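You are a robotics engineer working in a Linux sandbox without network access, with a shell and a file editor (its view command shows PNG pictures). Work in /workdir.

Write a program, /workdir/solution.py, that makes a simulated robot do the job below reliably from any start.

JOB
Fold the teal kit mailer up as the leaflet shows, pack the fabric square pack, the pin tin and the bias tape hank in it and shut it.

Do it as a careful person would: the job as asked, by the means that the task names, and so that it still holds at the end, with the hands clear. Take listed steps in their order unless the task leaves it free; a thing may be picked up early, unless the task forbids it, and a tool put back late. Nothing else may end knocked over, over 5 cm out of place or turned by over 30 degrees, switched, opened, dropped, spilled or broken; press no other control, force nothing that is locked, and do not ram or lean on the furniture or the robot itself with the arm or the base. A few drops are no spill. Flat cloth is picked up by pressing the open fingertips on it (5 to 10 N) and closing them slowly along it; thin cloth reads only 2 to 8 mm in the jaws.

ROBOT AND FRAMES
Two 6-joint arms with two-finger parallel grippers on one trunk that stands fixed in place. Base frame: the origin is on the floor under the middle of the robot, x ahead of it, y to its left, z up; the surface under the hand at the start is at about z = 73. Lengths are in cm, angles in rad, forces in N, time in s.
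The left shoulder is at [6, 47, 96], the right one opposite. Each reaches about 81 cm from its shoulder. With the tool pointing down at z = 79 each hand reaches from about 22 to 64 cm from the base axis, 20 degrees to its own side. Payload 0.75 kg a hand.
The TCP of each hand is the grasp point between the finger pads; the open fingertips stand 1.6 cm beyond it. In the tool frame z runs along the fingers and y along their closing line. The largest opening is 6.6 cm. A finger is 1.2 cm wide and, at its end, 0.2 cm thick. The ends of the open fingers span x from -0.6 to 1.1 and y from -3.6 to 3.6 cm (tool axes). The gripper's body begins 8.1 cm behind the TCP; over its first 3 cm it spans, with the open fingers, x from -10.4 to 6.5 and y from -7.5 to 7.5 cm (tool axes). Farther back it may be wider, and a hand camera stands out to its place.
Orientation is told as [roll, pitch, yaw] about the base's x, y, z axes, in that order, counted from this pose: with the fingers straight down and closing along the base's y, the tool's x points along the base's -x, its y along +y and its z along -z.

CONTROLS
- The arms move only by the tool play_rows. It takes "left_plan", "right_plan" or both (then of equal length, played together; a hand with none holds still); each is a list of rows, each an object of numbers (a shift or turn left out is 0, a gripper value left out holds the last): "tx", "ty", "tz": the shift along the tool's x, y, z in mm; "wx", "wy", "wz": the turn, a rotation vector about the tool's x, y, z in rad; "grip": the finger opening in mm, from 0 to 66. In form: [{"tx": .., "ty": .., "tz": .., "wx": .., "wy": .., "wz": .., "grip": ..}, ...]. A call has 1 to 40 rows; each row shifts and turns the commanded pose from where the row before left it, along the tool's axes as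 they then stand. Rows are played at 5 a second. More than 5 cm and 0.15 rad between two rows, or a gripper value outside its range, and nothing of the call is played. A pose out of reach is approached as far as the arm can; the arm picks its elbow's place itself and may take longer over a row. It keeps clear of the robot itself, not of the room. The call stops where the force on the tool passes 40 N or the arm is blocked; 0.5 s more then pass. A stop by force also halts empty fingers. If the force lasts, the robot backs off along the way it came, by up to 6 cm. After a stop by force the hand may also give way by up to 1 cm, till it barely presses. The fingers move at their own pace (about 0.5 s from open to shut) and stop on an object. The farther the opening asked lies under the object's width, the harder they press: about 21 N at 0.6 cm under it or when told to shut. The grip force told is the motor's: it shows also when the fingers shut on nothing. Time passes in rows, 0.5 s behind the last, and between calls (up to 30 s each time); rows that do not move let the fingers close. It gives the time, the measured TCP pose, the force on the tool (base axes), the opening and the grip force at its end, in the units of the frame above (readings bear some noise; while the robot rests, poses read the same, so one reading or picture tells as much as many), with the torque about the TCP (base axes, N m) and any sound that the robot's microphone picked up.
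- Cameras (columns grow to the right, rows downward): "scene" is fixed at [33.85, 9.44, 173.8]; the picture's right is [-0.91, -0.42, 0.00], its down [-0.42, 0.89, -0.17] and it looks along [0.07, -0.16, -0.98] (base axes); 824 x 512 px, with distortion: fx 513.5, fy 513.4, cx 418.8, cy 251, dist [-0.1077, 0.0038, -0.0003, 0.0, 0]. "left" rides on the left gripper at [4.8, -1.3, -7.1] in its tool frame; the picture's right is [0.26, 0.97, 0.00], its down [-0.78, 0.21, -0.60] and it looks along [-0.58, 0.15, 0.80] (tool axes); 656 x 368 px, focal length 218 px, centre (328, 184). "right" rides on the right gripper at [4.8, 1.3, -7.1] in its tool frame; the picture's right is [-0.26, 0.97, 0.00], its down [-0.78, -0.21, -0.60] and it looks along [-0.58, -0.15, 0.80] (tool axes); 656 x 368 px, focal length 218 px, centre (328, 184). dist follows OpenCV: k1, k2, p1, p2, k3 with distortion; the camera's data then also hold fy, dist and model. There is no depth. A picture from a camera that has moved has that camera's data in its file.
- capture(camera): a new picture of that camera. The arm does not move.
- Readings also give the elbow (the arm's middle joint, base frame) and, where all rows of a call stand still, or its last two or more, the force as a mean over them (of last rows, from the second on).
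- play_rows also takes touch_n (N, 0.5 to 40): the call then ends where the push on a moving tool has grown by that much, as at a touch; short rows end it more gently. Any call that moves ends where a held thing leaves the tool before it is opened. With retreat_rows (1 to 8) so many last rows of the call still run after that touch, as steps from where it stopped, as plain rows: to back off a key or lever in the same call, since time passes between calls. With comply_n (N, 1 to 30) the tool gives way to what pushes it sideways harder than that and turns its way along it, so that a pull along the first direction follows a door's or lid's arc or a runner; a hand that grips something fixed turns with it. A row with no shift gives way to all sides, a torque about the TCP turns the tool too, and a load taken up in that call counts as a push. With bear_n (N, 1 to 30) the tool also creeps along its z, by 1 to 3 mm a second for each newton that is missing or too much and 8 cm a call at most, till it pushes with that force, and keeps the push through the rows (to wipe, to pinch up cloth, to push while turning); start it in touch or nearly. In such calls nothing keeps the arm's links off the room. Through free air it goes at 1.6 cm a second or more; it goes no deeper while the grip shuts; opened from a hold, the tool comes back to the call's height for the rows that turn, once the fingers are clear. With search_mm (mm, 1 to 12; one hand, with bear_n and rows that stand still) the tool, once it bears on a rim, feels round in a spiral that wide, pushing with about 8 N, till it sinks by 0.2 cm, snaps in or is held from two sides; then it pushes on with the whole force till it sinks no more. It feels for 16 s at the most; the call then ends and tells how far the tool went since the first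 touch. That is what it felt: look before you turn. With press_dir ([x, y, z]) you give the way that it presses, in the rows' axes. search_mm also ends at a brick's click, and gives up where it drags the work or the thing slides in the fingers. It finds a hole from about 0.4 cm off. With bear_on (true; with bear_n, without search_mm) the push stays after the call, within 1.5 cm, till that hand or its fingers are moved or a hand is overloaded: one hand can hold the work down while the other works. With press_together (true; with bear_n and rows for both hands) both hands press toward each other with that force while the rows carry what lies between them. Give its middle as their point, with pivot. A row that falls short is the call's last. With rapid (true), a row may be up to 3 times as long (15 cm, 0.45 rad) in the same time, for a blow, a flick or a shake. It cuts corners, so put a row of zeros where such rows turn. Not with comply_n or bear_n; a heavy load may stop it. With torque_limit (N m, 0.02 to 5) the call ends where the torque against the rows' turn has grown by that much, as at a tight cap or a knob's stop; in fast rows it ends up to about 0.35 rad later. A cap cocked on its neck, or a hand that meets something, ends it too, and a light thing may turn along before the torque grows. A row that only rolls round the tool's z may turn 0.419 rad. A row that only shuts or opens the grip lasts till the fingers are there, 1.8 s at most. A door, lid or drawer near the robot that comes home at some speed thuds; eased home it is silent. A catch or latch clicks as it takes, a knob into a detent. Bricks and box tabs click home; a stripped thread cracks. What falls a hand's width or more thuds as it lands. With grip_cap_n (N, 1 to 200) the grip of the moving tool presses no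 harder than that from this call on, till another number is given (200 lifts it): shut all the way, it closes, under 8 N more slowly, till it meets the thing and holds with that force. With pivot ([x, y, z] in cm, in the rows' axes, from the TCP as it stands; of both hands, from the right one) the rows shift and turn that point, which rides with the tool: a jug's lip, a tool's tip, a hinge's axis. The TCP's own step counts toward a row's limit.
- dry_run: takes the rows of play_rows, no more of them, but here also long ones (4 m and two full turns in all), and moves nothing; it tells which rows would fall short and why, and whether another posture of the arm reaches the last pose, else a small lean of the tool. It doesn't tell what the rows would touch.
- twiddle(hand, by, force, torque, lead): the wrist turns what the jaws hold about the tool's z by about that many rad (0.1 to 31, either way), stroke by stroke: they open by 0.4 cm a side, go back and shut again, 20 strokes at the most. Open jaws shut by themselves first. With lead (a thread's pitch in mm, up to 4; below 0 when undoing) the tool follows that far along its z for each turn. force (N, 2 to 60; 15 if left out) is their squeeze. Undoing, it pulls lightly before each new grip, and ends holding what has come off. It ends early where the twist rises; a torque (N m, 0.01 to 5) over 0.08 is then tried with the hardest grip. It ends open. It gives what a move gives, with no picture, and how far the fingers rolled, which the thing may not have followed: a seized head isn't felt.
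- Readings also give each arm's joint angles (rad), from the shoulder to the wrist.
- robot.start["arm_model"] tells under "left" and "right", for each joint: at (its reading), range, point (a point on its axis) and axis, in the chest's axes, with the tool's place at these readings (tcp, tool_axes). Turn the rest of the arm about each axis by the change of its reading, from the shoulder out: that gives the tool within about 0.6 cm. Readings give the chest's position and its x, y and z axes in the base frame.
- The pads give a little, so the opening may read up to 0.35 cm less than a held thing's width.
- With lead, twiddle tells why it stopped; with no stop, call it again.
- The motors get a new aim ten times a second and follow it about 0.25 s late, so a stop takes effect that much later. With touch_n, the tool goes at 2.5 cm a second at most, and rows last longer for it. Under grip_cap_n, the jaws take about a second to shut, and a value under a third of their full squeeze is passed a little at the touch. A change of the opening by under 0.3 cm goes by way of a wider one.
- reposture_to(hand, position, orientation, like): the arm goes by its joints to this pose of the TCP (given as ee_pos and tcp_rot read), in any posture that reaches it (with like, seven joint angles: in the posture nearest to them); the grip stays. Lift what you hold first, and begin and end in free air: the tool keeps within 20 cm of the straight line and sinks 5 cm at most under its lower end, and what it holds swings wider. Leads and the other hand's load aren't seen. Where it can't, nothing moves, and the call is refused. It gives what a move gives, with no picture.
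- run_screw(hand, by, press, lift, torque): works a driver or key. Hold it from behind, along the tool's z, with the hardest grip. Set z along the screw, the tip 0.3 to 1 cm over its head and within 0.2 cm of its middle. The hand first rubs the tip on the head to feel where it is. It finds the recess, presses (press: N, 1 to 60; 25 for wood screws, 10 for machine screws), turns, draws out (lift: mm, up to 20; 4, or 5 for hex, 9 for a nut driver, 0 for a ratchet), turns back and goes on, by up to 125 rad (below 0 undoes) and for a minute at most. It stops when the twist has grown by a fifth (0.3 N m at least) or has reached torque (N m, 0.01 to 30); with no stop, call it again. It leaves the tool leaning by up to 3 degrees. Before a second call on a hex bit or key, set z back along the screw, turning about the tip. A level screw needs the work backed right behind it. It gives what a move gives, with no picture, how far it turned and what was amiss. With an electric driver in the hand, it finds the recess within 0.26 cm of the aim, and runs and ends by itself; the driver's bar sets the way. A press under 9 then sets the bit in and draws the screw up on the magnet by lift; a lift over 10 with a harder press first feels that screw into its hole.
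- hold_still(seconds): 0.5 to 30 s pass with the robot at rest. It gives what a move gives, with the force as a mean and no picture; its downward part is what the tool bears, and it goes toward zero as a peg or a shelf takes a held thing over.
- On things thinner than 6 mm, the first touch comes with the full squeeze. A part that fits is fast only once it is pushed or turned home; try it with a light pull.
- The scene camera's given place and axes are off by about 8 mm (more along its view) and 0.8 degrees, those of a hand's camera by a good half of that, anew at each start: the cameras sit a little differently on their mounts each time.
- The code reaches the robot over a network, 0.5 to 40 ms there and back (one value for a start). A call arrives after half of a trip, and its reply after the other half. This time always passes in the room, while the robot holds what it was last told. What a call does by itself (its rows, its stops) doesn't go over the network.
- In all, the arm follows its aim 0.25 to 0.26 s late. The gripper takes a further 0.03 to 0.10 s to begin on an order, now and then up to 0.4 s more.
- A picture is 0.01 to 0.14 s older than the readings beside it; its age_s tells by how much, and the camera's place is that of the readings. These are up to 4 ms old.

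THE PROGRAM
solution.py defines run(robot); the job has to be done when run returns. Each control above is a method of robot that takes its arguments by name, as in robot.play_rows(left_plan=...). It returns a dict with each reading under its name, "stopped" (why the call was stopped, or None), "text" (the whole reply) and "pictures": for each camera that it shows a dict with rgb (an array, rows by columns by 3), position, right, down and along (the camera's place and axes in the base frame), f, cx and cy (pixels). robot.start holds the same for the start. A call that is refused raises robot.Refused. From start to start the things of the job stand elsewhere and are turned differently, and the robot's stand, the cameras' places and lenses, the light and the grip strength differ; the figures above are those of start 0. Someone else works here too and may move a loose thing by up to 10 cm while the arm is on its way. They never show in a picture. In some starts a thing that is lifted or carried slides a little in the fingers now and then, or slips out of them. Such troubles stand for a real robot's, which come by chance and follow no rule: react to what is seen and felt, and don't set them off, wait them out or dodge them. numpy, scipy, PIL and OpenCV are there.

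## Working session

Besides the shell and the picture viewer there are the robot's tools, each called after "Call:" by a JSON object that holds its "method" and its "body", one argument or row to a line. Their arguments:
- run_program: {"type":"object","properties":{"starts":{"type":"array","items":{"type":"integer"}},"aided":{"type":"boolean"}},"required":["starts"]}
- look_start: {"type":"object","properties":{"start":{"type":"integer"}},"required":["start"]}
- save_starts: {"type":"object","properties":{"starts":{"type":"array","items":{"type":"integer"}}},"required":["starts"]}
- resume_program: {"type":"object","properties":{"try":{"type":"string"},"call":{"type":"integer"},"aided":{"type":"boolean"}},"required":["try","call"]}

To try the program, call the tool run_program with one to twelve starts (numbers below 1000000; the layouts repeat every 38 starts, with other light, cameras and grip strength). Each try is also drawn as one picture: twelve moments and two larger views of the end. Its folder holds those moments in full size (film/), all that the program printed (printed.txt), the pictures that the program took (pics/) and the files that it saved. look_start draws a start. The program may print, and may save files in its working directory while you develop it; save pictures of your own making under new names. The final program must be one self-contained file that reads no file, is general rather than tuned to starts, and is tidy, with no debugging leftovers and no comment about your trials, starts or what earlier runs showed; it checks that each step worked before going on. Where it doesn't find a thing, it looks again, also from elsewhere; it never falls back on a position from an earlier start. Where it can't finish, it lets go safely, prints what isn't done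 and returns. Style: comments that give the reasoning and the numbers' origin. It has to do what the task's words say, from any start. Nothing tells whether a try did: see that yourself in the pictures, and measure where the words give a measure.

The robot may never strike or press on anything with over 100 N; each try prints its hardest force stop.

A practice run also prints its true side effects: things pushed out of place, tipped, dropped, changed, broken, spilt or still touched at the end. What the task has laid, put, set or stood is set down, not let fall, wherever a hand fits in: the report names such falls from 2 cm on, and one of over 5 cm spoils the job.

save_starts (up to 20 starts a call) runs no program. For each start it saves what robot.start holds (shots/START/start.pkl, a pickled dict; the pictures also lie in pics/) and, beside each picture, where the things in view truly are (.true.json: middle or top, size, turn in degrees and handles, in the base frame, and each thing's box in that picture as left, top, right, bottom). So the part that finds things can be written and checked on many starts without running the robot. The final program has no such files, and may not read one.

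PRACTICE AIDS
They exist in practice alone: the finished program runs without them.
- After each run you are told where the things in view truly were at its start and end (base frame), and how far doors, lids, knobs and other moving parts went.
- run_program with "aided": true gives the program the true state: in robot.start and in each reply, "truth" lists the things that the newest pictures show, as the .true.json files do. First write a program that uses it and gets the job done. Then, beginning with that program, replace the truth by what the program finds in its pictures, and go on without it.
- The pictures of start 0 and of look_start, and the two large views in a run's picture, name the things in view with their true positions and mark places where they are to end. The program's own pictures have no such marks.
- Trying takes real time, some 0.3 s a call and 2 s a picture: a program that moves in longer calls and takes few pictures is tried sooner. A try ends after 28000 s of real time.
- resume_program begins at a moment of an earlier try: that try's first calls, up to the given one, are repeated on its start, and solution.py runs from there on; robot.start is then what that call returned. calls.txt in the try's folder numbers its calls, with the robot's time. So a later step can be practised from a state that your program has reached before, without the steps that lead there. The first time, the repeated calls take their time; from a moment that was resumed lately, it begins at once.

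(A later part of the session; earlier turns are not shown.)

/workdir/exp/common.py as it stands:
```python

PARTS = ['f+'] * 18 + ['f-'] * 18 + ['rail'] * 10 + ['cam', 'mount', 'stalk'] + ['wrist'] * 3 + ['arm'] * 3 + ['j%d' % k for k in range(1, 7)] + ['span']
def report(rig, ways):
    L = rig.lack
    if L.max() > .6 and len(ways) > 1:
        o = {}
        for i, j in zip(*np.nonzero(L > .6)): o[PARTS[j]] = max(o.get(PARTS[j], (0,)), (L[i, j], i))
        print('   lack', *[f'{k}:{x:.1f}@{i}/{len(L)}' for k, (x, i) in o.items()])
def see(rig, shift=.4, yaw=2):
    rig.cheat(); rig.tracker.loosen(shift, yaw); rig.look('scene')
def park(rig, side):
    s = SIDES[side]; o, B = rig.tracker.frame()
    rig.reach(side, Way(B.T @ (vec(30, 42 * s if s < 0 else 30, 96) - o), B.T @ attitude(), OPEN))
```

Call:
{"method": "resume_program", "body": {
  "try": "052_start12",
  "call": 71,
  "aided": true
}}

```text
start 12: the program ran to its end; ended at 328 s after 20 calls; force stops 0; side effects: kit box left roll is still touched; kit box left inner is still touched; picture: runs/053_start12/film.png
truly, at the start (base frame, cm): teal kit mailer middle [38.2, -12.3, 73.1], turned -102.0 degrees; fabric square pack middle [55.6, 26.0, 74.2], turned 121.0 degrees; teal kit mailer inside top [38.6, -12.4, 73.3], turned -102.0 degrees; pin tin middle [48.5, 22.8, 74.2], turned 112.0 degrees; bias tape hank middle [42.2, 18.7, 74.2], turned 120.0 degrees; teal kit mailer front wall middle [29.6, -10.5, 73.1], turned to 0.0 degrees (shut 90.0, open 0.0); notions tray middle [49.0, 22.6, 73.6], turned 117.0 degrees; teal kit mailer left front ear middle [32.1, 0.7, 73.1], turned to -0.0 degrees (shut 90.0, open 0.0); teal kit mailer left outer wall middle [40.8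, -0.1, 73.1], turned to -0.0 degrees (shut 90.0, open 0.0); teal kit mailer right front ear middle [27.3, -21.7, 73.1], turned to -0.0 degrees (shut 90.0, open 0.0); teal kit mailer left inner wall middle [42.3, 6.6, 73.1], turned to 0.0 degrees (shut 90.0, open 0.0); teal kit mailer back wall middle [46.8, -14.2, 73.1], turned to -0.0 degrees (shut 90.0, open 0.0); teal kit mailer right outer wall middle [35.5, -24.6, 73.1], turned to -0.0 degrees (shut 90.0, open 0.0); teal kit mailer left wall top middle [41.6, 3.3, 73.1], turned to 0.0 degrees (shut 90.0, open 0.0); teal kit mailer left back ear middle [49.1, -2.9, 73.1], turned to 0.0 degrees (shut 90.0, open 0.0); teal kit mailer right wall top middle [34.8, -28.0, 73.1], turned to 0.0 degrees (shut 90.0, open 0.0)
truly, at the end (base frame, cm): teal kit mailer middle [38.1, -11.7, 73.2], turned -103.0 degrees; fabric square pack middle [55.6, 26.0, 74.2], turned 121.0 degrees; teal kit mailer inside top [38.5, -11.7, 73.3], turned -103.0 degrees; pin tin middle [48.5, 22.8, 74.2], turned 112.0 degrees; bias tape hank middle [42.2, 18.7, 74.2], turned 120.0 degrees; teal kit mailer left wall top middle [41.6, 3.9, 73.1], turned to -0.8 degrees (shut 90.0, open 0.0); teal kit mailer left inner wall middle [42.4, 7.3, 73.1], turned to 1.0 degrees (shut 90.0, open 0.0); teal kit mailer left outer wall middle [40.9, 0.5, 73.1], turned to -0.0 degrees (shut 90.0, open 0.0); teal kit mailer right back ear middle [44.0, -24.8, 73.2], turned to -0.0 degrees (shut 90.0, open 0.0); teal kit mailer left front ear middle [33.8, 1.1, 75.8], turned to -0.1 degrees (shut 90.0, open 0.0); teal kit mailer right outer wall middle [35.4, -23.9, 73.2], turned to 0.2 degrees (shut 90.0, open 0.0); teal kit mailer left back ear middle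 [49.1, -2.4, 73.2], turned to 0.2 degrees (shut 90.0, open 0.0); teal kit mailer back wall middle [46.7, -13.6, 73.2], turned to 0.0 degrees (shut 90.0, open 0.0); teal kit mailer right inner wall middle [33.8, -30.6, 73.2], turned to 0.0 degrees (shut 90.0, open 0.0); teal kit mailer right front ear middle [28.7, -21.3, 75.8], turned to -1.1 degrees (shut 90.0, open 0.0); teal kit mailer right lid wing middle [52.9, -25.8, 73.2], turned to 0.1 degrees (shut 90.0, open 0.0)
truly, parts that move: teal kit mailer front wall turns from 90 (shut) to 0 (open) degrees: 0 at the start, 0 to 132.9 on the way, 78.5 at the end; teal kit mailer left front ear turns from 90 (shut) to 0 (open) degrees: -0 at the start, -0.1 to -0 on the way, -0.1 at the end; teal kit mailer left outer wall turns from 90 (shut) to 0 (open) degrees: -0 at the start, -0.1 to 0.1 on the way, -0 at the end; teal kit mailer right front ear turns from 90 (shut) to 0 (open) degrees: -0 at the start, -1.1 to -0 on the way, -1.1 at the end; teal kit mailer left inner wall turns from 90 (shut) to 0 (open) degrees: 0 at the start, -0.1 to 1 on the way, 1 at the end; teal kit mailer back wall turns from 90 (shut) to 0 (open) degrees: -0 at the start, -0 to -0 on the way, 0 at the end; teal kit mailer right outer wall turns from 90 (shut) to 0 (open) degrees: -0 at the start, -0 to 0.2 on the way, 0.2 at the end; teal kit mailer left wall top turns from 90 (shut) to 0 (open) degrees: 0 at the start, -0.9 to 0 on the way, -0.8 at the end
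held |38.2 -11.7 0.0 y-13 t0| F=131 
held |38.2 -11.7 0.0 y-13 t0| F=132 
74 r -8.9,0.2,4.1 e -0.1,0.2,-0.1 F 4,9,-4 g3.57 H 1,-0,24 F=77 
75 look s 208 0.91 [ 38.2 -11.4 -12.4] F=71 / |38.2 -11.7 0.1 y-13 t0| F=77 
77 look s 206 0.91 [ 38.2 -11.4 -12.4] F=72 / |38.2 -11.7 0.1 y-13 t0| F=77 
78 r -3.3,0.4,3.4 e -0.7,0.4,-0.2 F -1,1,5 g3.63 H 2,-0,25 F=130 
held |38.2 -11.7 0.0 y-13 t0| F=132 
held |38.2 -11.7 0.0 y-13 t0| F=133 
81 r -9.0,0.2,4.0 e -0.2,0.2,-0.2 F 4,9,-5 g3.60 H 1,1,25 F=78 
82 look s 206 0.91 [ 38.2 -11.4 -12.4] F=73 / |38.2 -11.7 0.1 y-13 t0| F=78 
84 look s 206 0.95 [ 38.2 -11.4 -12.4] F=73 / |38.2 -11.7 0.1 y-13 t0| F=78 
85 r -9.0,-0.6,7.8 e 0.0,0.1,-0.3 F 3,9,-5 g3.60 H 1,1,25 
86 r 5.4,-10.2,1.0 e -0.2,0.3,0.1 F 2,1,3 g6.59 H 0,0,25 
87 r 5.5,-10.3,0.5 e -0.0,0.2,0.2 F -4,-2,31 g6.44 H 1,-0,24 
88 r 5.5,-10.3,0.5 e -0.0,0.2,0.2 F -1,-2,17 g5.95 H -0,-0,24 
89 r 4.3,-10.8,-0.9 e -1.2,-0.3,-1.2 F -7,-4,5 g0.00 H -0,-1,25 
90 r 2.9,-10.3,4.4 e -0.2,0.2,-0.2 F 4,7,-6 g6.56 H 1,1,25 
91 look s 195 0.98 [ 38.1 -11.4 -12.5] F=78 / |38.1 -11.7 0.1 y-13 t0|
```

```bash
cd /workdir; ls; wc -l src/*.py exp/common.py; cat build.py
```

```text
an
build.py
dev
exp
pics
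runs
shots
solution.py
src
start0
tmp
  115 src/a_geom.py
  101 src/b_model.py
  257 src/c_vision.py
  103 src/d_arms.py
  120 src/e_plan.py
  102 src/f_rig.py
  223 src/g_fold.py
   15 src/w_tmp.py
   70 src/x_dev.py
   13 exp/common.py
 1119 total
"""build.py exp [run call]: solution.py = library + dev hooks + experiment"""
import sys,glob,pickle
src=''.join(open(f).read() for f in sorted(glob.glob('/workdir/src/[a-w]_*.py')))
cp=''
if len(sys.argv)>2:
    cp=pickle.load(open(glob.glob(f'/workdir/runs/{sys.argv[2]}*')[0]+'/marks.pkl','rb'))[int(sys.argv[3])]
src+=f'CHECKPOINT = {cp!r}\n'+open('/workdir/src/x_dev.py').read()+open('/workdir/exp/common.py').read()+open(f'/workdir/exp/{sys.argv[1]}.py').read()
compile(src,'s','exec'); open('/workdir/solution.py','w').write(src)
```

```bash
cd /workdir; cat src/a_geom.py src/b_model.py src/d_arms.py
```

```text
from dataclasses import dataclass, field, replace

import cv2
import numpy as np
from scipy.ndimage import map_coordinates
from scipy.spatial.distance import cdist
from scipy.spatial.transform import Rotation

# ---------------------------------------------------------------- geometry

X, Y, Z = np.eye(3)
SIDES = {'left': 1, 'right': -1}
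OTHER = {'left': 'right', 'right': 'left'}


def vec(*numbers):
    return np.array(numbers, float)


def unit(v):
    return v / np.linalg.norm(v)


def sind(degrees):
    return np.sin(np.radians(degrees))


def cosd(degrees):
    return np.cos(np.radians(degrees))


def spin(rotvec):
    """Rotation matrix of a rotation vector (rad)."""
    return cv2.Rodrigues(np.array(rotvec, float))[0]


def turn(axis, degrees):
    return spin(np.radians(degrees) * axis)


def rotvec_of(matrix):
    return Rotation.from_matrix(matrix).as_rotvec()


def attitude(yaw=0, du=0, dv=0):
    """Tool axes: fingers down and closing along the second axis, turned by yaw,
    then leaned so that the hand's body moves du and dv degrees along the first two axes."""
    return spin(np.radians([-dv, du, 0])) @ turn(Z, yaw) @ np.diag([-1., 1., -1.])


# ---------------------------------------------------------------- arm kinematics

# Link sizes as robot.start['arm_model'] gives them (cm). The model's third joint is a dummy.
UPPER_ARM, FOREARM, HAND = vec(5.955, 0, 30), 30., 20.
# The usable ranges. Near the straight elbow (0.196) and wrist (0) small moves need wild joint turns,
# and the shoulder keeps 0.05 in reserve for pressing.
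JOINT_LOW = vec(-3., -1.8, .55, -3., .2, -3.)
JOINT_HIGH = vec(3., 1.17, 3.05, 3., 2.15, 3.)
JOINT_RESERVE, LONGEST_SPAN = .08, 59.3
LINK_TO_TOOL = np.array([[0, 0, 1.], [0, 1, 0], [-1, 0, 0]])


def shoulder(side):
    return vec(6, 47 * SIDES[side], 96)


def read_joints(side, reading):
    """The six joint angles, signed so that both arms share one model."""
    q = np.array(reading[side + '_joint angles'])[[0, 1, 3, 4, 5, 6]]
    return q * [-1, 1, 1, -1, 1, -1] if side == 'left' else q


def forward(side, q):
    """TCP, tool axes, and a point on and the direction of each joint's axis."""
    base = spin(q[0] * Z)
    upper = base @ spin(q[1] * Y)
    fore = upper @ spin((q[2] - np.pi / 2) * Y)
    rolled = fore @ spin(q[3] * X)
    hand = rolled @ spin(q[4] * Y)
    top = shoulder(side)
    elbow = top + upper @ UPPER_ARM
    wrist = elbow + FOREARM * fore[:, 0]
    points = np.array([top, top, elbow, wrist, wrist, wrist])
    axes = np.array([Z, base[:, 1], base[:, 1], fore[:, 0], rolled[:, 1], hand[:, 0]])
    return wrist + HAND * hand[:, 0], hand @ spin(q[5] * X) @ LINK_TO_TOOL, points, axes


def inverse(side, tcp, axes, near=None):
    """Joint angles for a tool pose; of the wrist's two solutions the one closer to near."""
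    wrist = tcp - HAND * axes[:, 2] - shoulder(side)
    upper = np.linalg.norm(UPPER_ARM)
    span = min(np.linalg.norm(wrist), upper + FOREARM - 1e-3)
    azimuth = np.arctan2(wrist[1], wrist[0])
    slope = np.arctan2(wrist[2], np.hypot(*wrist[:2]))
    upper_slope = slope + np.arccos((upper ** 2 + span ** 2 - FOREARM ** 2) / (2 * upper * span))
    fore_slope = slope - np.arccos((FOREARM ** 2 + span ** 2 - upper ** 2) / (2 * FOREARM * span))
    fore = spin(azimuth * Z) @ spin(-fore_slope * Y)
    along = fore.T @ axes[:, 2]
    pitch, roll = np.arccos(np.clip(along[0], -1, 1)), np.arctan2(along[1], -along[2])
    across = (fore @ spin(roll * X) @ spin(pitch * Y)).T @ axes[:, 1]
    lift = np.arctan2(UPPER_ARM[2], UPPER_ARM[0]) - upper_slope
    q = vec(azimuth, lift, np.pi / 2 - fore_slope - lift, roll, pitch, np.arctan2(across[2], across[1]))
    if near is None:
        return q
    flipped = q * [1, 1, 1, 1, -1, 1] + [0, 0, 0, np.pi, 0, np.pi]
    return min((near + (k - near + np.pi) % (2 * np.pi) - np.pi for k in (q, flipped)),
               key=lambda k: np.abs(k - near).sum())


def joint_margin(side, tcp, axes):
    """How far (rad) the tightest joint is from its limit at this pose; below 0 is out of reach."""
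    q = inverse(side, tcp, axes)
    return min((q - JOINT_LOW).min(), (JOINT_HIGH - q).min())


# ---------------------------------------------------------------- the mailer's shape

# Mailer frame: origin on the table under the middle of the base, u toward the lid, v to the left.
# The outlines (cm) were measured on the flat blank. The creases lie in the card's middle plane.
TABLE_Z, CARD = 73., .3


class Panel:
    def __init__(self, name, parent, hinge, outward, outline):
        self.name, self.parent = name, parent
        self.hinge, self.outward = vec(*hinge, CARD / 2), vec(*outward, 0)
        self.axis = np.cross(self.outward, Z)  # a positive angle folds the panel up
        corners = np.array([(u, v, CARD / 2) for u, v in outline])
        if np.cross(corners[1] - corners[0], corners[2] - corners[1])[2] < 0:
            corners = corners[::-1]
        self.corners = corners
        self.edges = np.roll(corners, -1, 0) - corners
        self.normals = np.array([unit(np.cross(edge, Z)) for edge in self.edges])

    def on_crease(self, *points):
        return self.parent and all(abs((p - self.hinge) @ self.outward) < .01 for p in points)


def make_panels():
    def both(half):
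        return half + [(u, -v) for u, v in reversed(half)]

    panels = [Panel('base', None, (0, 0), (1, 0), both([(-5.65, 9.3), (5.65, 9.3)])),
              Panel('front', 'base', (-5.65, 0), (-1, 0), both([(-11.85, 9), (-5.65, 9)])),
              Panel('back', 'base', (5.65, 0), (1, 0), both([(5.65, 9), (12, 9)])),
              Panel('lid', 'back', (12, 0), (1, 0), both([(12, 8.2), (23.05, 8.2)])),
              Panel('tuck', 'lid', (23.05, 0), (1, 0),
                    both([(23.05, 7.75), (26.55, 7.75), (27.65, 7.45), (28.45, 6.65), (28.75, 5.55)]))]
    for side, s in SIDES.items():
        for name, parent, crease, outline in (
                ('front ear', 'front', 9, [(-11.65, 9), (-11.52, 11.65), (-10.17, 14.13),
                                           (-6.35, 14.13), (-6, 13.8), (-6, 9)]),
                ('back ear', 'back', 9, [(11.75, 9), (11.6, 11.7), (10.2, 14.13),
                                         (6.35, 14.13), (6, 13.8), (6, 9)]),
                ('outer', 'base', 9.3, [(-5.77, 9.3), (-5.77, 15.65), (5.77, 15.65), (5.77, 9.3)]),
                ('top', side + ' outer', 15.65, [(-5.35, 15.65), (-5.33, 16.4), (5.33, 16.4), (5.35, 15.65)]),
                ('inner', side + ' top', 16.4, [(-5.33, 16.4), (-5.02, 22.37), (5.02, 22.37), (5.33, 16.4)]),
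                ('wing', 'lid', 8.2, [(12.25, 8.2), (12.7, 9.6), (13.4, 10.7), (14.4, 11.7), (15.6, 12.65),
                                      (17, 13.57), (20.5, 13.57), (22.38, 8.2)])):
            panels.append(Panel(f'{side} {name}', parent, (0, s * crease), (0, s), [(u, s * v) for u, v in outline]))
    return panels


PANELS = make_panels()
INDEX = {panel.name: i for i, panel in enumerate(PANELS)}


def lineage(i):
    """The panel's number and those of all panels between it and the base."""
    return [i] + lineage(INDEX[PANELS[i].parent]) if i else []


CARRIED_BY = np.array([[j in lineage(i) for j in range(len(PANELS))] for i in range(len(PANELS))])


def edge_samples(step=.4):
    """Points on all cut edges and creases: panel, place, outward normal, and whether it is a cut."""
    samples = []
    for i, panel in enumerate(PANELS):
        children = [p for p in PANELS if p.parent == panel.name]
        for start, edge, normal in zip(panel.corners, panel.edges, panel.normals):
            if any(child.on_crease(start, start + edge) for child in children):
                continue
            count = max(1, int(np.linalg.norm(edge) / step))
            for point in start + np.outer((np.arange(count) + .5) / count, edge):
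                in_notch = point[0] < -11 and abs(point[1]) < 1.3
                on_tab = abs(point[1]) > 22.3 and 1.8 < abs(point[0]) < 4.1
                if panel.on_crease(start, start + edge):
                    samples += [(i, point, normal, False), (i, point, -normal, False)]
                elif not in_notch and not on_tab:
                    samples.append((i, point, normal, True))
    return [np.array(column) for column in zip(*samples)]


def place_panels(origin, axes, angles):
    """Rotation and shift that take each panel from the flat blank to its place."""
    rotations, shifts = [axes], [origin]
    for panel, angle in zip(PANELS[1:], angles[1:]):
        parent = INDEX[panel.parent]
        rotation = rotations[parent] @ turn(panel.axis, angle)
        rotations.append(rotation)
        shifts.append(shifts[parent] + (rotations[parent] - rotation) @ panel.hinge)
    return np.array(rotations), np.array(shifts)


def cast_rays(placed, eye, points, grow=0.):
    """For each panel and point: where the ray from the eye meets the panel (1 = at the point), or inf."""
    hits = []
    for panel, rotation, shift in zip(PANELS, *placed):
        start, ways = (eye - shift) @ rotation, (points - eye) @ rotation
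        t = (CARD / 2 - start[2]) / (ways[:, 2] + 1e-12)
        beyond = (start + t[:, None] * ways) @ panel.normals.T - (panel.corners * panel.normals).sum(1)
        hits.append(np.where((t > 0) & (beyond.max(1) < grow), t, np.inf))
    return np.array(hits)


# ---------------------------------------------------------------- moving

TIP = vec(.4, 0, 1.48)  # the middle between the fingertips' ends, as the hand cameras and touches show it
OPEN, SHUT = 6.6, 0.

# The soft joints, fitted to readings of free moves: how far each sags (rad) under a unit of the
# arm's own weight, its friction's dead band (rad), and how far it gives (rad per N cm).
SAG = vec(0, 8.4, 5.7, 28.6, 15.9, 25.7) / 1000
DEAD_BAND, DEAD_BAND_PER_SAG = vec(4.5, 0, 8.1, 3, 3.2, 7) / 1000, vec(0, .66, .15, 0, 0, 0)
GIVE = vec(5.5, 4.6, 4.6, 18, 15, 40) / 1e5


class Unfinished(Exception):
    """A step has failed for good."""


@dataclass
class Way:
    """A waypoint in the mailer's frame for the tool point `at`. Axes and grip (cm) left out stay as they are."""
    point: tuple
    axes: np.ndarray = None
    grip: float = None
    at: tuple = tuple(TIP)
    push: tuple = (0, 0, 0)                    # the force (N) that the point is to exert there
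    folds: dict = field(default_factory=dict)  # crease angles that will have changed by then
    touching: tuple = ()                       # panels that may lie against the working finger
    slack: float = 30.                         # by how many degrees the planner may readily turn the hand
    loose: bool = False                        # whether it may also shift the point

    def __post_init__(self):
        self.point, self.at, self.push = vec(*self.point), vec(*self.at), vec(*self.push)

    def but(self, **changes):
        return replace(self, **changes)


class Arm:
    """Turns true tool poses into rows, making up for reading errors, sag and friction."""

    def __init__(self, side, reading, tracker):
        self.side, self.tracker = side, tracker
        self.read = self.goal = read_joints(side, reading)  # where the joints are, and are meant to be
        self.lag, self.push, self.grip = np.zeros(6), np.zeros(3), OPEN
        self.aim = self.goal - self.sag(self.goal)          # what the controller is believed to be told

    def pose(self, joints=None):
        """True TCP and tool axes at these readings (by default the ones meant)."""
        return forward(self.side, (self.goal if joints is None else joints) + self.tracker.offsets(self.side))[:2]

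    def sag(self, joints):
        _, tool, points, axes = forward(self.side, joints)
        levers = (np.outer([1.81, 1.81, 0, 0, 0, 0], points[2] - points[1])
                  + np.outer([1.28, 1.28, 1.28, 0, 0, 0], points[3] - points[2]) + tool @ vec(-1.5, 0, 10))
        return SAG * (axes * np.cross(levers, -Z)).sum(1) / 30

    def expand(self, ways, frame, step):
        """Even steps through the waypoints: TCP, axes, grip and push, in the base frame."""
        origin, basis = frame
        (tcp, axes), push, grip, steps = self.pose(), self.push, self.grip, []
        for way in ways:
            start, end = tcp + axes @ way.at, origin + basis @ way.point
            twist = np.zeros(3) if way.axes is None else rotvec_of(axes.T @ basis @ way.axes)
            grip = grip if way.grip is None else way.grip
            count = int(np.ceil(max(.5, np.linalg.norm(end - start) / step - .05, np.linalg.norm(twist) / .115,
                                    np.linalg.norm(basis @ way.push - push) / 4)))
            for share in np.arange(1, count + 1) / count:
                now = axes @ spin(share * twist)
                steps.append((start + share * (end - start) - now @ way.at, now, grip,
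                              push + share * (basis @ way.push - push)))
            tcp, axes, _, push = steps[-1]
        return steps

    def row(self, tcp, axes, grip, push):
        offsets = self.tracker.offsets(self.side)
        goal = inverse(self.side, tcp, axes, self.goal + offsets) - offsets
        sag = self.sag(goal)
        band = DEAD_BAND + DEAD_BAND_PER_SAG * np.abs(sag)
        # A joint trails by its dead band. At a reversal the command crosses that band six times as fast as
        # the joint is to move, so it neither dwells there nor jumps back and forth.
        _, _, points, joint_axes = forward(self.side, goal)
        levers = GIVE[:, None] * np.cross(joint_axes, tcp + axes @ TIP - points)
        lag = np.clip(self.lag - 6 * (goal - self.goal + levers @ (push - self.push)), -band, band)
        give = levers @ push
        aim = goal - sag - lag + give
        (old, old_axes), (new, new_axes) = forward(self.side, self.aim)[:2], forward(self.side, aim)[:2]
        shift, twist = old_axes.T @ (new - old) * 10, rotvec_of(old_axes.T @ new_axes)
        excess = max(np.linalg.norm(shift) / 49, np.linalg.norm(twist) / .148)
        if excess > 1:  # over the limits of a row: the next one makes up for the rest
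            shift, twist = shift / excess, twist / excess
            aim = inverse(self.side, old + old_axes @ shift / 10, old_axes @ spin(twist), aim)
        self.goal, self.aim, self.lag, self.push, self.grip = goal, aim, lag, push, grip
        return dict(zip(('tx', 'ty', 'tz', 'wx', 'wy', 'wz', 'grip'), map(float, (*shift, *twist, grip * 10))))

    def relax(self):
        """Mean to be just where the arm is, pushing nowhere, with every joint in the middle of its dead band."""
        self.goal, self.lag, self.push = self.read, np.zeros(6), np.zeros(3)

    def error(self, at=TIP):
        """Where the tool point is, less where it is meant to be."""
        (tcp, axes), (goal, goal_axes) = self.pose(self.read), self.pose()
        return tcp + axes @ at - goal - goal_axes @ at
```

```bash
cd /workdir; cat src/e_plan.py src/f_rig.py
```

```text
# ---------------------------------------------------------------- keeping clear

def hand_spheres(side, grip):
    """The hand as spheres in its tool frame: x, y, z, radius, the room that each is to keep, and its finger.
    The sizes are those of the gripper's outline in the pictures."""
    spheres = []
    for sign in (1, -1):
        for depth in (.5, 1.5, 2.6, 4, 5.6, 7.5):
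            radius, half_width = .1 + .2 * min(depth, 6.5), .5 + .34 * min(depth, 6.5)
            spheres += [(TIP[0] + k * (half_width - radius), sign * (grip / 2 + radius), TIP[2] - depth,
                         radius, .3, sign) for k in (-1, 0, 1)]
    spheres += [(x, y, -8.9, 1.8, 1.2, 0) for x in (-1.2, 1.6) for y in (-6, -3, 0, 3, 6)]  # the fingers' rail
    spheres += [(4.7, -1.3 * SIDES[side], -8.2, 2, 1, 0),                                     # the camera
                (-8.5, 0, -11.8, 3.3, 1, 0), (-4.5, 0, -12.3, 1.9, 1, 0)]                    # the empty mount
    spheres += [(0, 0, z, 3.4, 1, 0) for z in (-13, -17, -21)]                               # the wrist
    return np.array(spheres)


def arm_spheres(side, tcp, axes, grip):
    """The hand's and the forearm's spheres in the base frame, and the joint angles."""
    joints = inverse(side, tcp, axes)
    elbow, wrist = forward(side, joints)[2][2:4]
    hand = hand_spheres(side, grip)
    hand[:, :3] = tcp + hand[:, :3] @ axes.T
    return np.vstack([hand, [(*(wrist + k * (elbow - wrist)), 3.5, 1, 0) for k in (.2, .4, .6)]]), joints


class Block:
    """An upright box that the hands and the mailer keep clear of."""

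    def __init__(self, middle, half, yaw=0.):
        self.middle, self.half, self.axes = vec(*middle), vec(*half), turn(Z, yaw)

    def distance(self, points):
        beyond = np.abs((points - self.middle) @ self.axes) - self.half
        return np.linalg.norm(np.maximum(beyond, 0), axis=-1) + np.minimum(beyond.max(-1), 0)


PLATE = Block((0, 0, 81), (18, 60, 2))  # the board that carries the arms
RIM_NORMALS = np.array([np.resize(p.normals, (10, 3)) for p in PANELS])
RIM_OFFSETS = np.array([np.resize((p.corners * p.normals).sum(1), 10) for p in PANELS])


def panel_distances(placed, points):
    """From each panel to each point."""
    flat = (points - placed[1][:, None]) @ placed[0]
    beyond = (RIM_NORMALS @ flat.transpose(0, 2, 1) - RIM_OFFSETS[..., None]).max(1)
    return np.hypot(np.maximum(beyond, 0), flat[..., 2] - CARD / 2) - CARD / 2


class Planner:
    """Turns the hand at each waypoint, and shifts the loose ones, till it is clear of everything and in reach."""

    def __init__(self, side, frame, angles, blocks, other=None):
        self.side, self.frame, self.angles, self.blocks, self.other = side, frame, angles, blocks, other

    def misfit(self, way, placed, change):
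        """By how much each sphere (cm) and each joint (0.1 rad) lacks room."""
        origin, basis = self.frame
        axes = basis @ spin(change[:3]) @ way.axes
        tcp = origin + basis @ (way.point + 10 * change[3:]) - axes @ way.at
        spheres, joints = arm_spheres(self.side, tcp, axes, way.grip)
        centres, (radius, room, finger) = spheres[:, :3], spheres[:, 3:].T
        distances = np.min([panel_distances(state, centres) for state in placed], 0)
        working = (finger != 0) & (finger * way.at[1] >= 0)
        distances[np.ix_([INDEX[name] for name in way.touching], working)] = np.inf
        nearest = np.min([distances.min(0), centres[:, 2] - TABLE_Z, *(b.distance(centres) for b in self.blocks)], 0)
        if self.other is not None:
            apart = cdist(centres, self.other[:, :3]) - self.other[:, 3] - 1
            nearest = np.minimum(nearest, apart.min(1))
        lack = (radius + room - nearest) * (way.loose or np.linalg.norm(centres - tcp - axes @ way.at, axis=1) > 1)
        stretch = np.linalg.norm(tcp - HAND * axes[:, 2] - shoulder(self.side)) - LONGEST_SPAN
        limits = 10 * (JOINT_RESERVE - np.minimum(joints - JOINT_LOW, JOINT_HIGH - joints))
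        return np.maximum(np.r_[lack, limits, stretch], 0)

    def refine(self, ways, sweep=(), rounds=12):
        """Damped Gauss-Newton over all waypoints. Returns the new ones and the lack that remains.
        sweep lists more states of the creases that all of them must be clear of."""
        swept = [place_panels(*self.frame, with_folds(self.angles, folds)) for folds in sweep]
        placed = [[place_panels(*self.frame, with_folds(self.angles, way.folds))] + swept for way in ways]
        count = len(ways)
        # Two penalties keep the change small and even: on itself and on its steps from one waypoint to the next.
        firmness = np.ravel([[30 / way.slack] * 3 + [1 if way.loose else 1e3] * 3 for way in ways])
        steps = np.kron(np.diff(np.eye(count), axis=0), np.diag([3.] * 3 + [1.] * 3))
        prior = np.diag(firmness ** 2) + steps.T @ steps

        def misfits(changes):
            return np.array([self.misfit(*k) for k in zip(ways, placed, changes.reshape(-1, 6))])

        changes, damping = np.zeros(6 * count), 3.
        lack = misfits(changes)
        for _ in range(rounds):
            normal, gradient = prior.copy(), prior @ changes
            for i in np.flatnonzero(lack.any(1)):
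                part = slice(6 * i, 6 * i + (6 if ways[i].loose else 3))
                slopes = np.array([self.misfit(ways[i], placed[i], changes[6 * i:6 * i + 6] + nudge) - lack[i]
                                   for nudge in .003 * np.eye(6)[:part.stop - part.start]]) / .003
                normal[part, part] += slopes @ slopes.T
                gradient[part] += slopes @ lack[i]
            for _ in range(4):
                tried = changes - np.linalg.solve(normal + damping * np.eye(len(normal)), gradient)
                tried_lack = misfits(tried)
                gain = (lack ** 2).sum() + changes @ prior @ changes - (tried_lack ** 2).sum() - tried @ prior @ tried
                damping *= .5 if gain > 0 else 5
                if gain > 0:
                    changes, lack = tried, tried_lack
                    break
            if gain < .003:
                break
        return [way.but(point=way.point + 10 * change[3:], axes=spin(change[:3]) @ way.axes)
                for way, change in zip(ways, changes.reshape(-1, 6))], lack


def with_folds(angles, folds):
    angles = angles.copy()
    for name, angle in folds.items():
        angles[INDEX[name]] = angle
    return angles


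class Rig:
    """Both arms and the cameras. Waypoints are in the mailer's frame as last seen."""

    def __init__(self, robot):
        self.robot, self.reply, self.tracker = robot, robot.start, Tracker()
        self.arms = {side: Arm(side, robot.start, self.tracker) for side in SIDES}
        self.blocks, self.lack = [PLATE], None

    chunk = 40

    def take(self, reply):
        self.reply = reply
        for side, arm in self.arms.items():
            arm.read = read_joints(side, reply)
        return reply

    def play(self, paths, step=3., free=False, frame=None, **options):
        """Move the hands along their waypoints together. Returns whether they got through.
        free says that they end in free air, where any miss is an error of the believed aim."""
        frame = frame or self.tracker.frame()
        steps = {side: self.arms[side].expand(ways, frame, step) for side, ways in paths.items()}
        count = max(map(len, steps.values()))
        for first in range(0, count, 40):
            plans = {side + '_plan': [self.arms[side].row(*todo[min(k, len(todo) - 1)])
                                      for k in range(first, min(count, first + 40))] for side, todo in steps.items()}
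            reply = self.take(self.robot.play_rows(**plans, **options))
            short = [side for side in paths if reply['stopped'] or f'{side} hand out of reach' in reply['text']]
            for arm in (self.arms[side] for side in short):  # the controller starts anew from where it is
                arm.goal = arm.aim = arm.read
                arm.push = np.zeros(3)
            if short:
                return False
        if free:
            for arm in (self.arms[side] for side in paths):
                far = np.linalg.norm(arm.error()) > .6
                arm.aim = arm.aim + (1 if far else .6) * (arm.read - arm.goal)
        return True

    def move(self, side, *ways, **options):
        return self.play({side: ways}, **options)

    def swing(self, side, way, frame=None):
        """Waypoints straight to way that turn the wrist's joints evenly, clear of their limits and of a flip."""
        arm, (origin, basis) = self.arms[side], frame or self.tracker.frame()
        tcp, axes = arm.pose()
        start, goal_axes = basis.T @ (tcp + axes @ way.at - origin), basis @ way.axes
        first = inverse(side, tcp, axes)
        last = inverse(side, origin + basis @ way.point - goal_axes @ way.at, goal_axes)
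        count = int(np.ceil(max(.1, np.abs(last - first)[3:].max()) / .45))
        return [Way(start + share * (way.point - start), basis.T @ forward(side, first + share * (last - first))[1],
                    way.grip, way.at) for share in np.arange(1, count + 1) / count]

    def travel(self, side, way, *after, frame=None):
        return self.move(side, *self.swing(side, way, frame), *after, frame=frame, free=True)

    def spheres(self, side, ways=None):
        """The room that an arm takes up now, or all along these waypoints."""
        if ways is None:
            return arm_spheres(side, *self.arms[side].pose(), self.arms[side].grip)[0]
        origin, basis = self.tracker.frame()
        return np.vstack([arm_spheres(side, origin + basis @ (way.point - way.axes @ way.at), basis @ way.axes,
                                      way.grip)[0] for way in ways])

    def plan(self, side, ways, other=None, sweep=()):
        """These waypoints, made clear of the room, the mailer and the spheres of the other arm."""
        planner = Planner(side, self.tracker.frame(), self.tracker.angles(), self.blocks, other)
        ways, self.lack = planner.refine(ways, sweep)
        return ways

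    def reach(self, side, way, *after):
        """Go to a waypoint through free air: up and back, over the walls, and down along the fingers."""
        arm, (start, axes) = self.arms[side], self.where(side, way.at, meant=True)
        first = inverse(side, *arm.pose())
        origin, basis = self.tracker.frame()
        last = inverse(side, origin + basis @ (way.point - way.axes @ way.at), basis @ way.axes)
        length = np.linalg.norm(way.point - start) + 6 * np.abs(last - first)[3:].max()
        corners = [start, start + min(length / 4, 6) * unit(Z - axes[:, 2]),
                   way.point + min(length / 4, 6) * unit(Z - way.axes[:, 2]), way.point]
        ways = []
        for share in np.linspace(0, 1, 4 + int(length / 3))[1:]:
            # Turning the wrist's joints evenly keeps them clear of their limits and of a flip.
            turned = np.clip((share - .12) / .76, 0, 1)
            ways.append(Way([np.interp(share, (0, .2, .8, 1), k) for k in zip(*corners)],
                            basis.T @ forward(side, first + turned * (last - first))[1],
                            arm.grip if share < .3 else way.grip, way.at, loose=True))
        ends = [ways[0].but(point=start, axes=axes, loose=False, slack=.1), way.but(slack=.1)]
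        ways = self.plan(side, [ends[0], *ways[:-1], ends[1]], self.spheres(OTHER[side]))
        return self.move(side, *ways[1:], *after, free=True)

    def where(self, side, at=TIP, meant=False):
        """A tool point and the tool's axes in the mailer's frame."""
        arm, (origin, basis) = self.arms[side], self.tracker.frame()
        tcp, axes = arm.pose(arm.goal if meant else arm.read)
        return basis.T @ (tcp + axes @ at - origin), basis.T @ axes

    def view(self, camera):
        return View(camera, {**self.reply, **self.robot.capture(camera=camera)})

    def look(self, camera):
        return self.tracker.update(self.view(camera))
```

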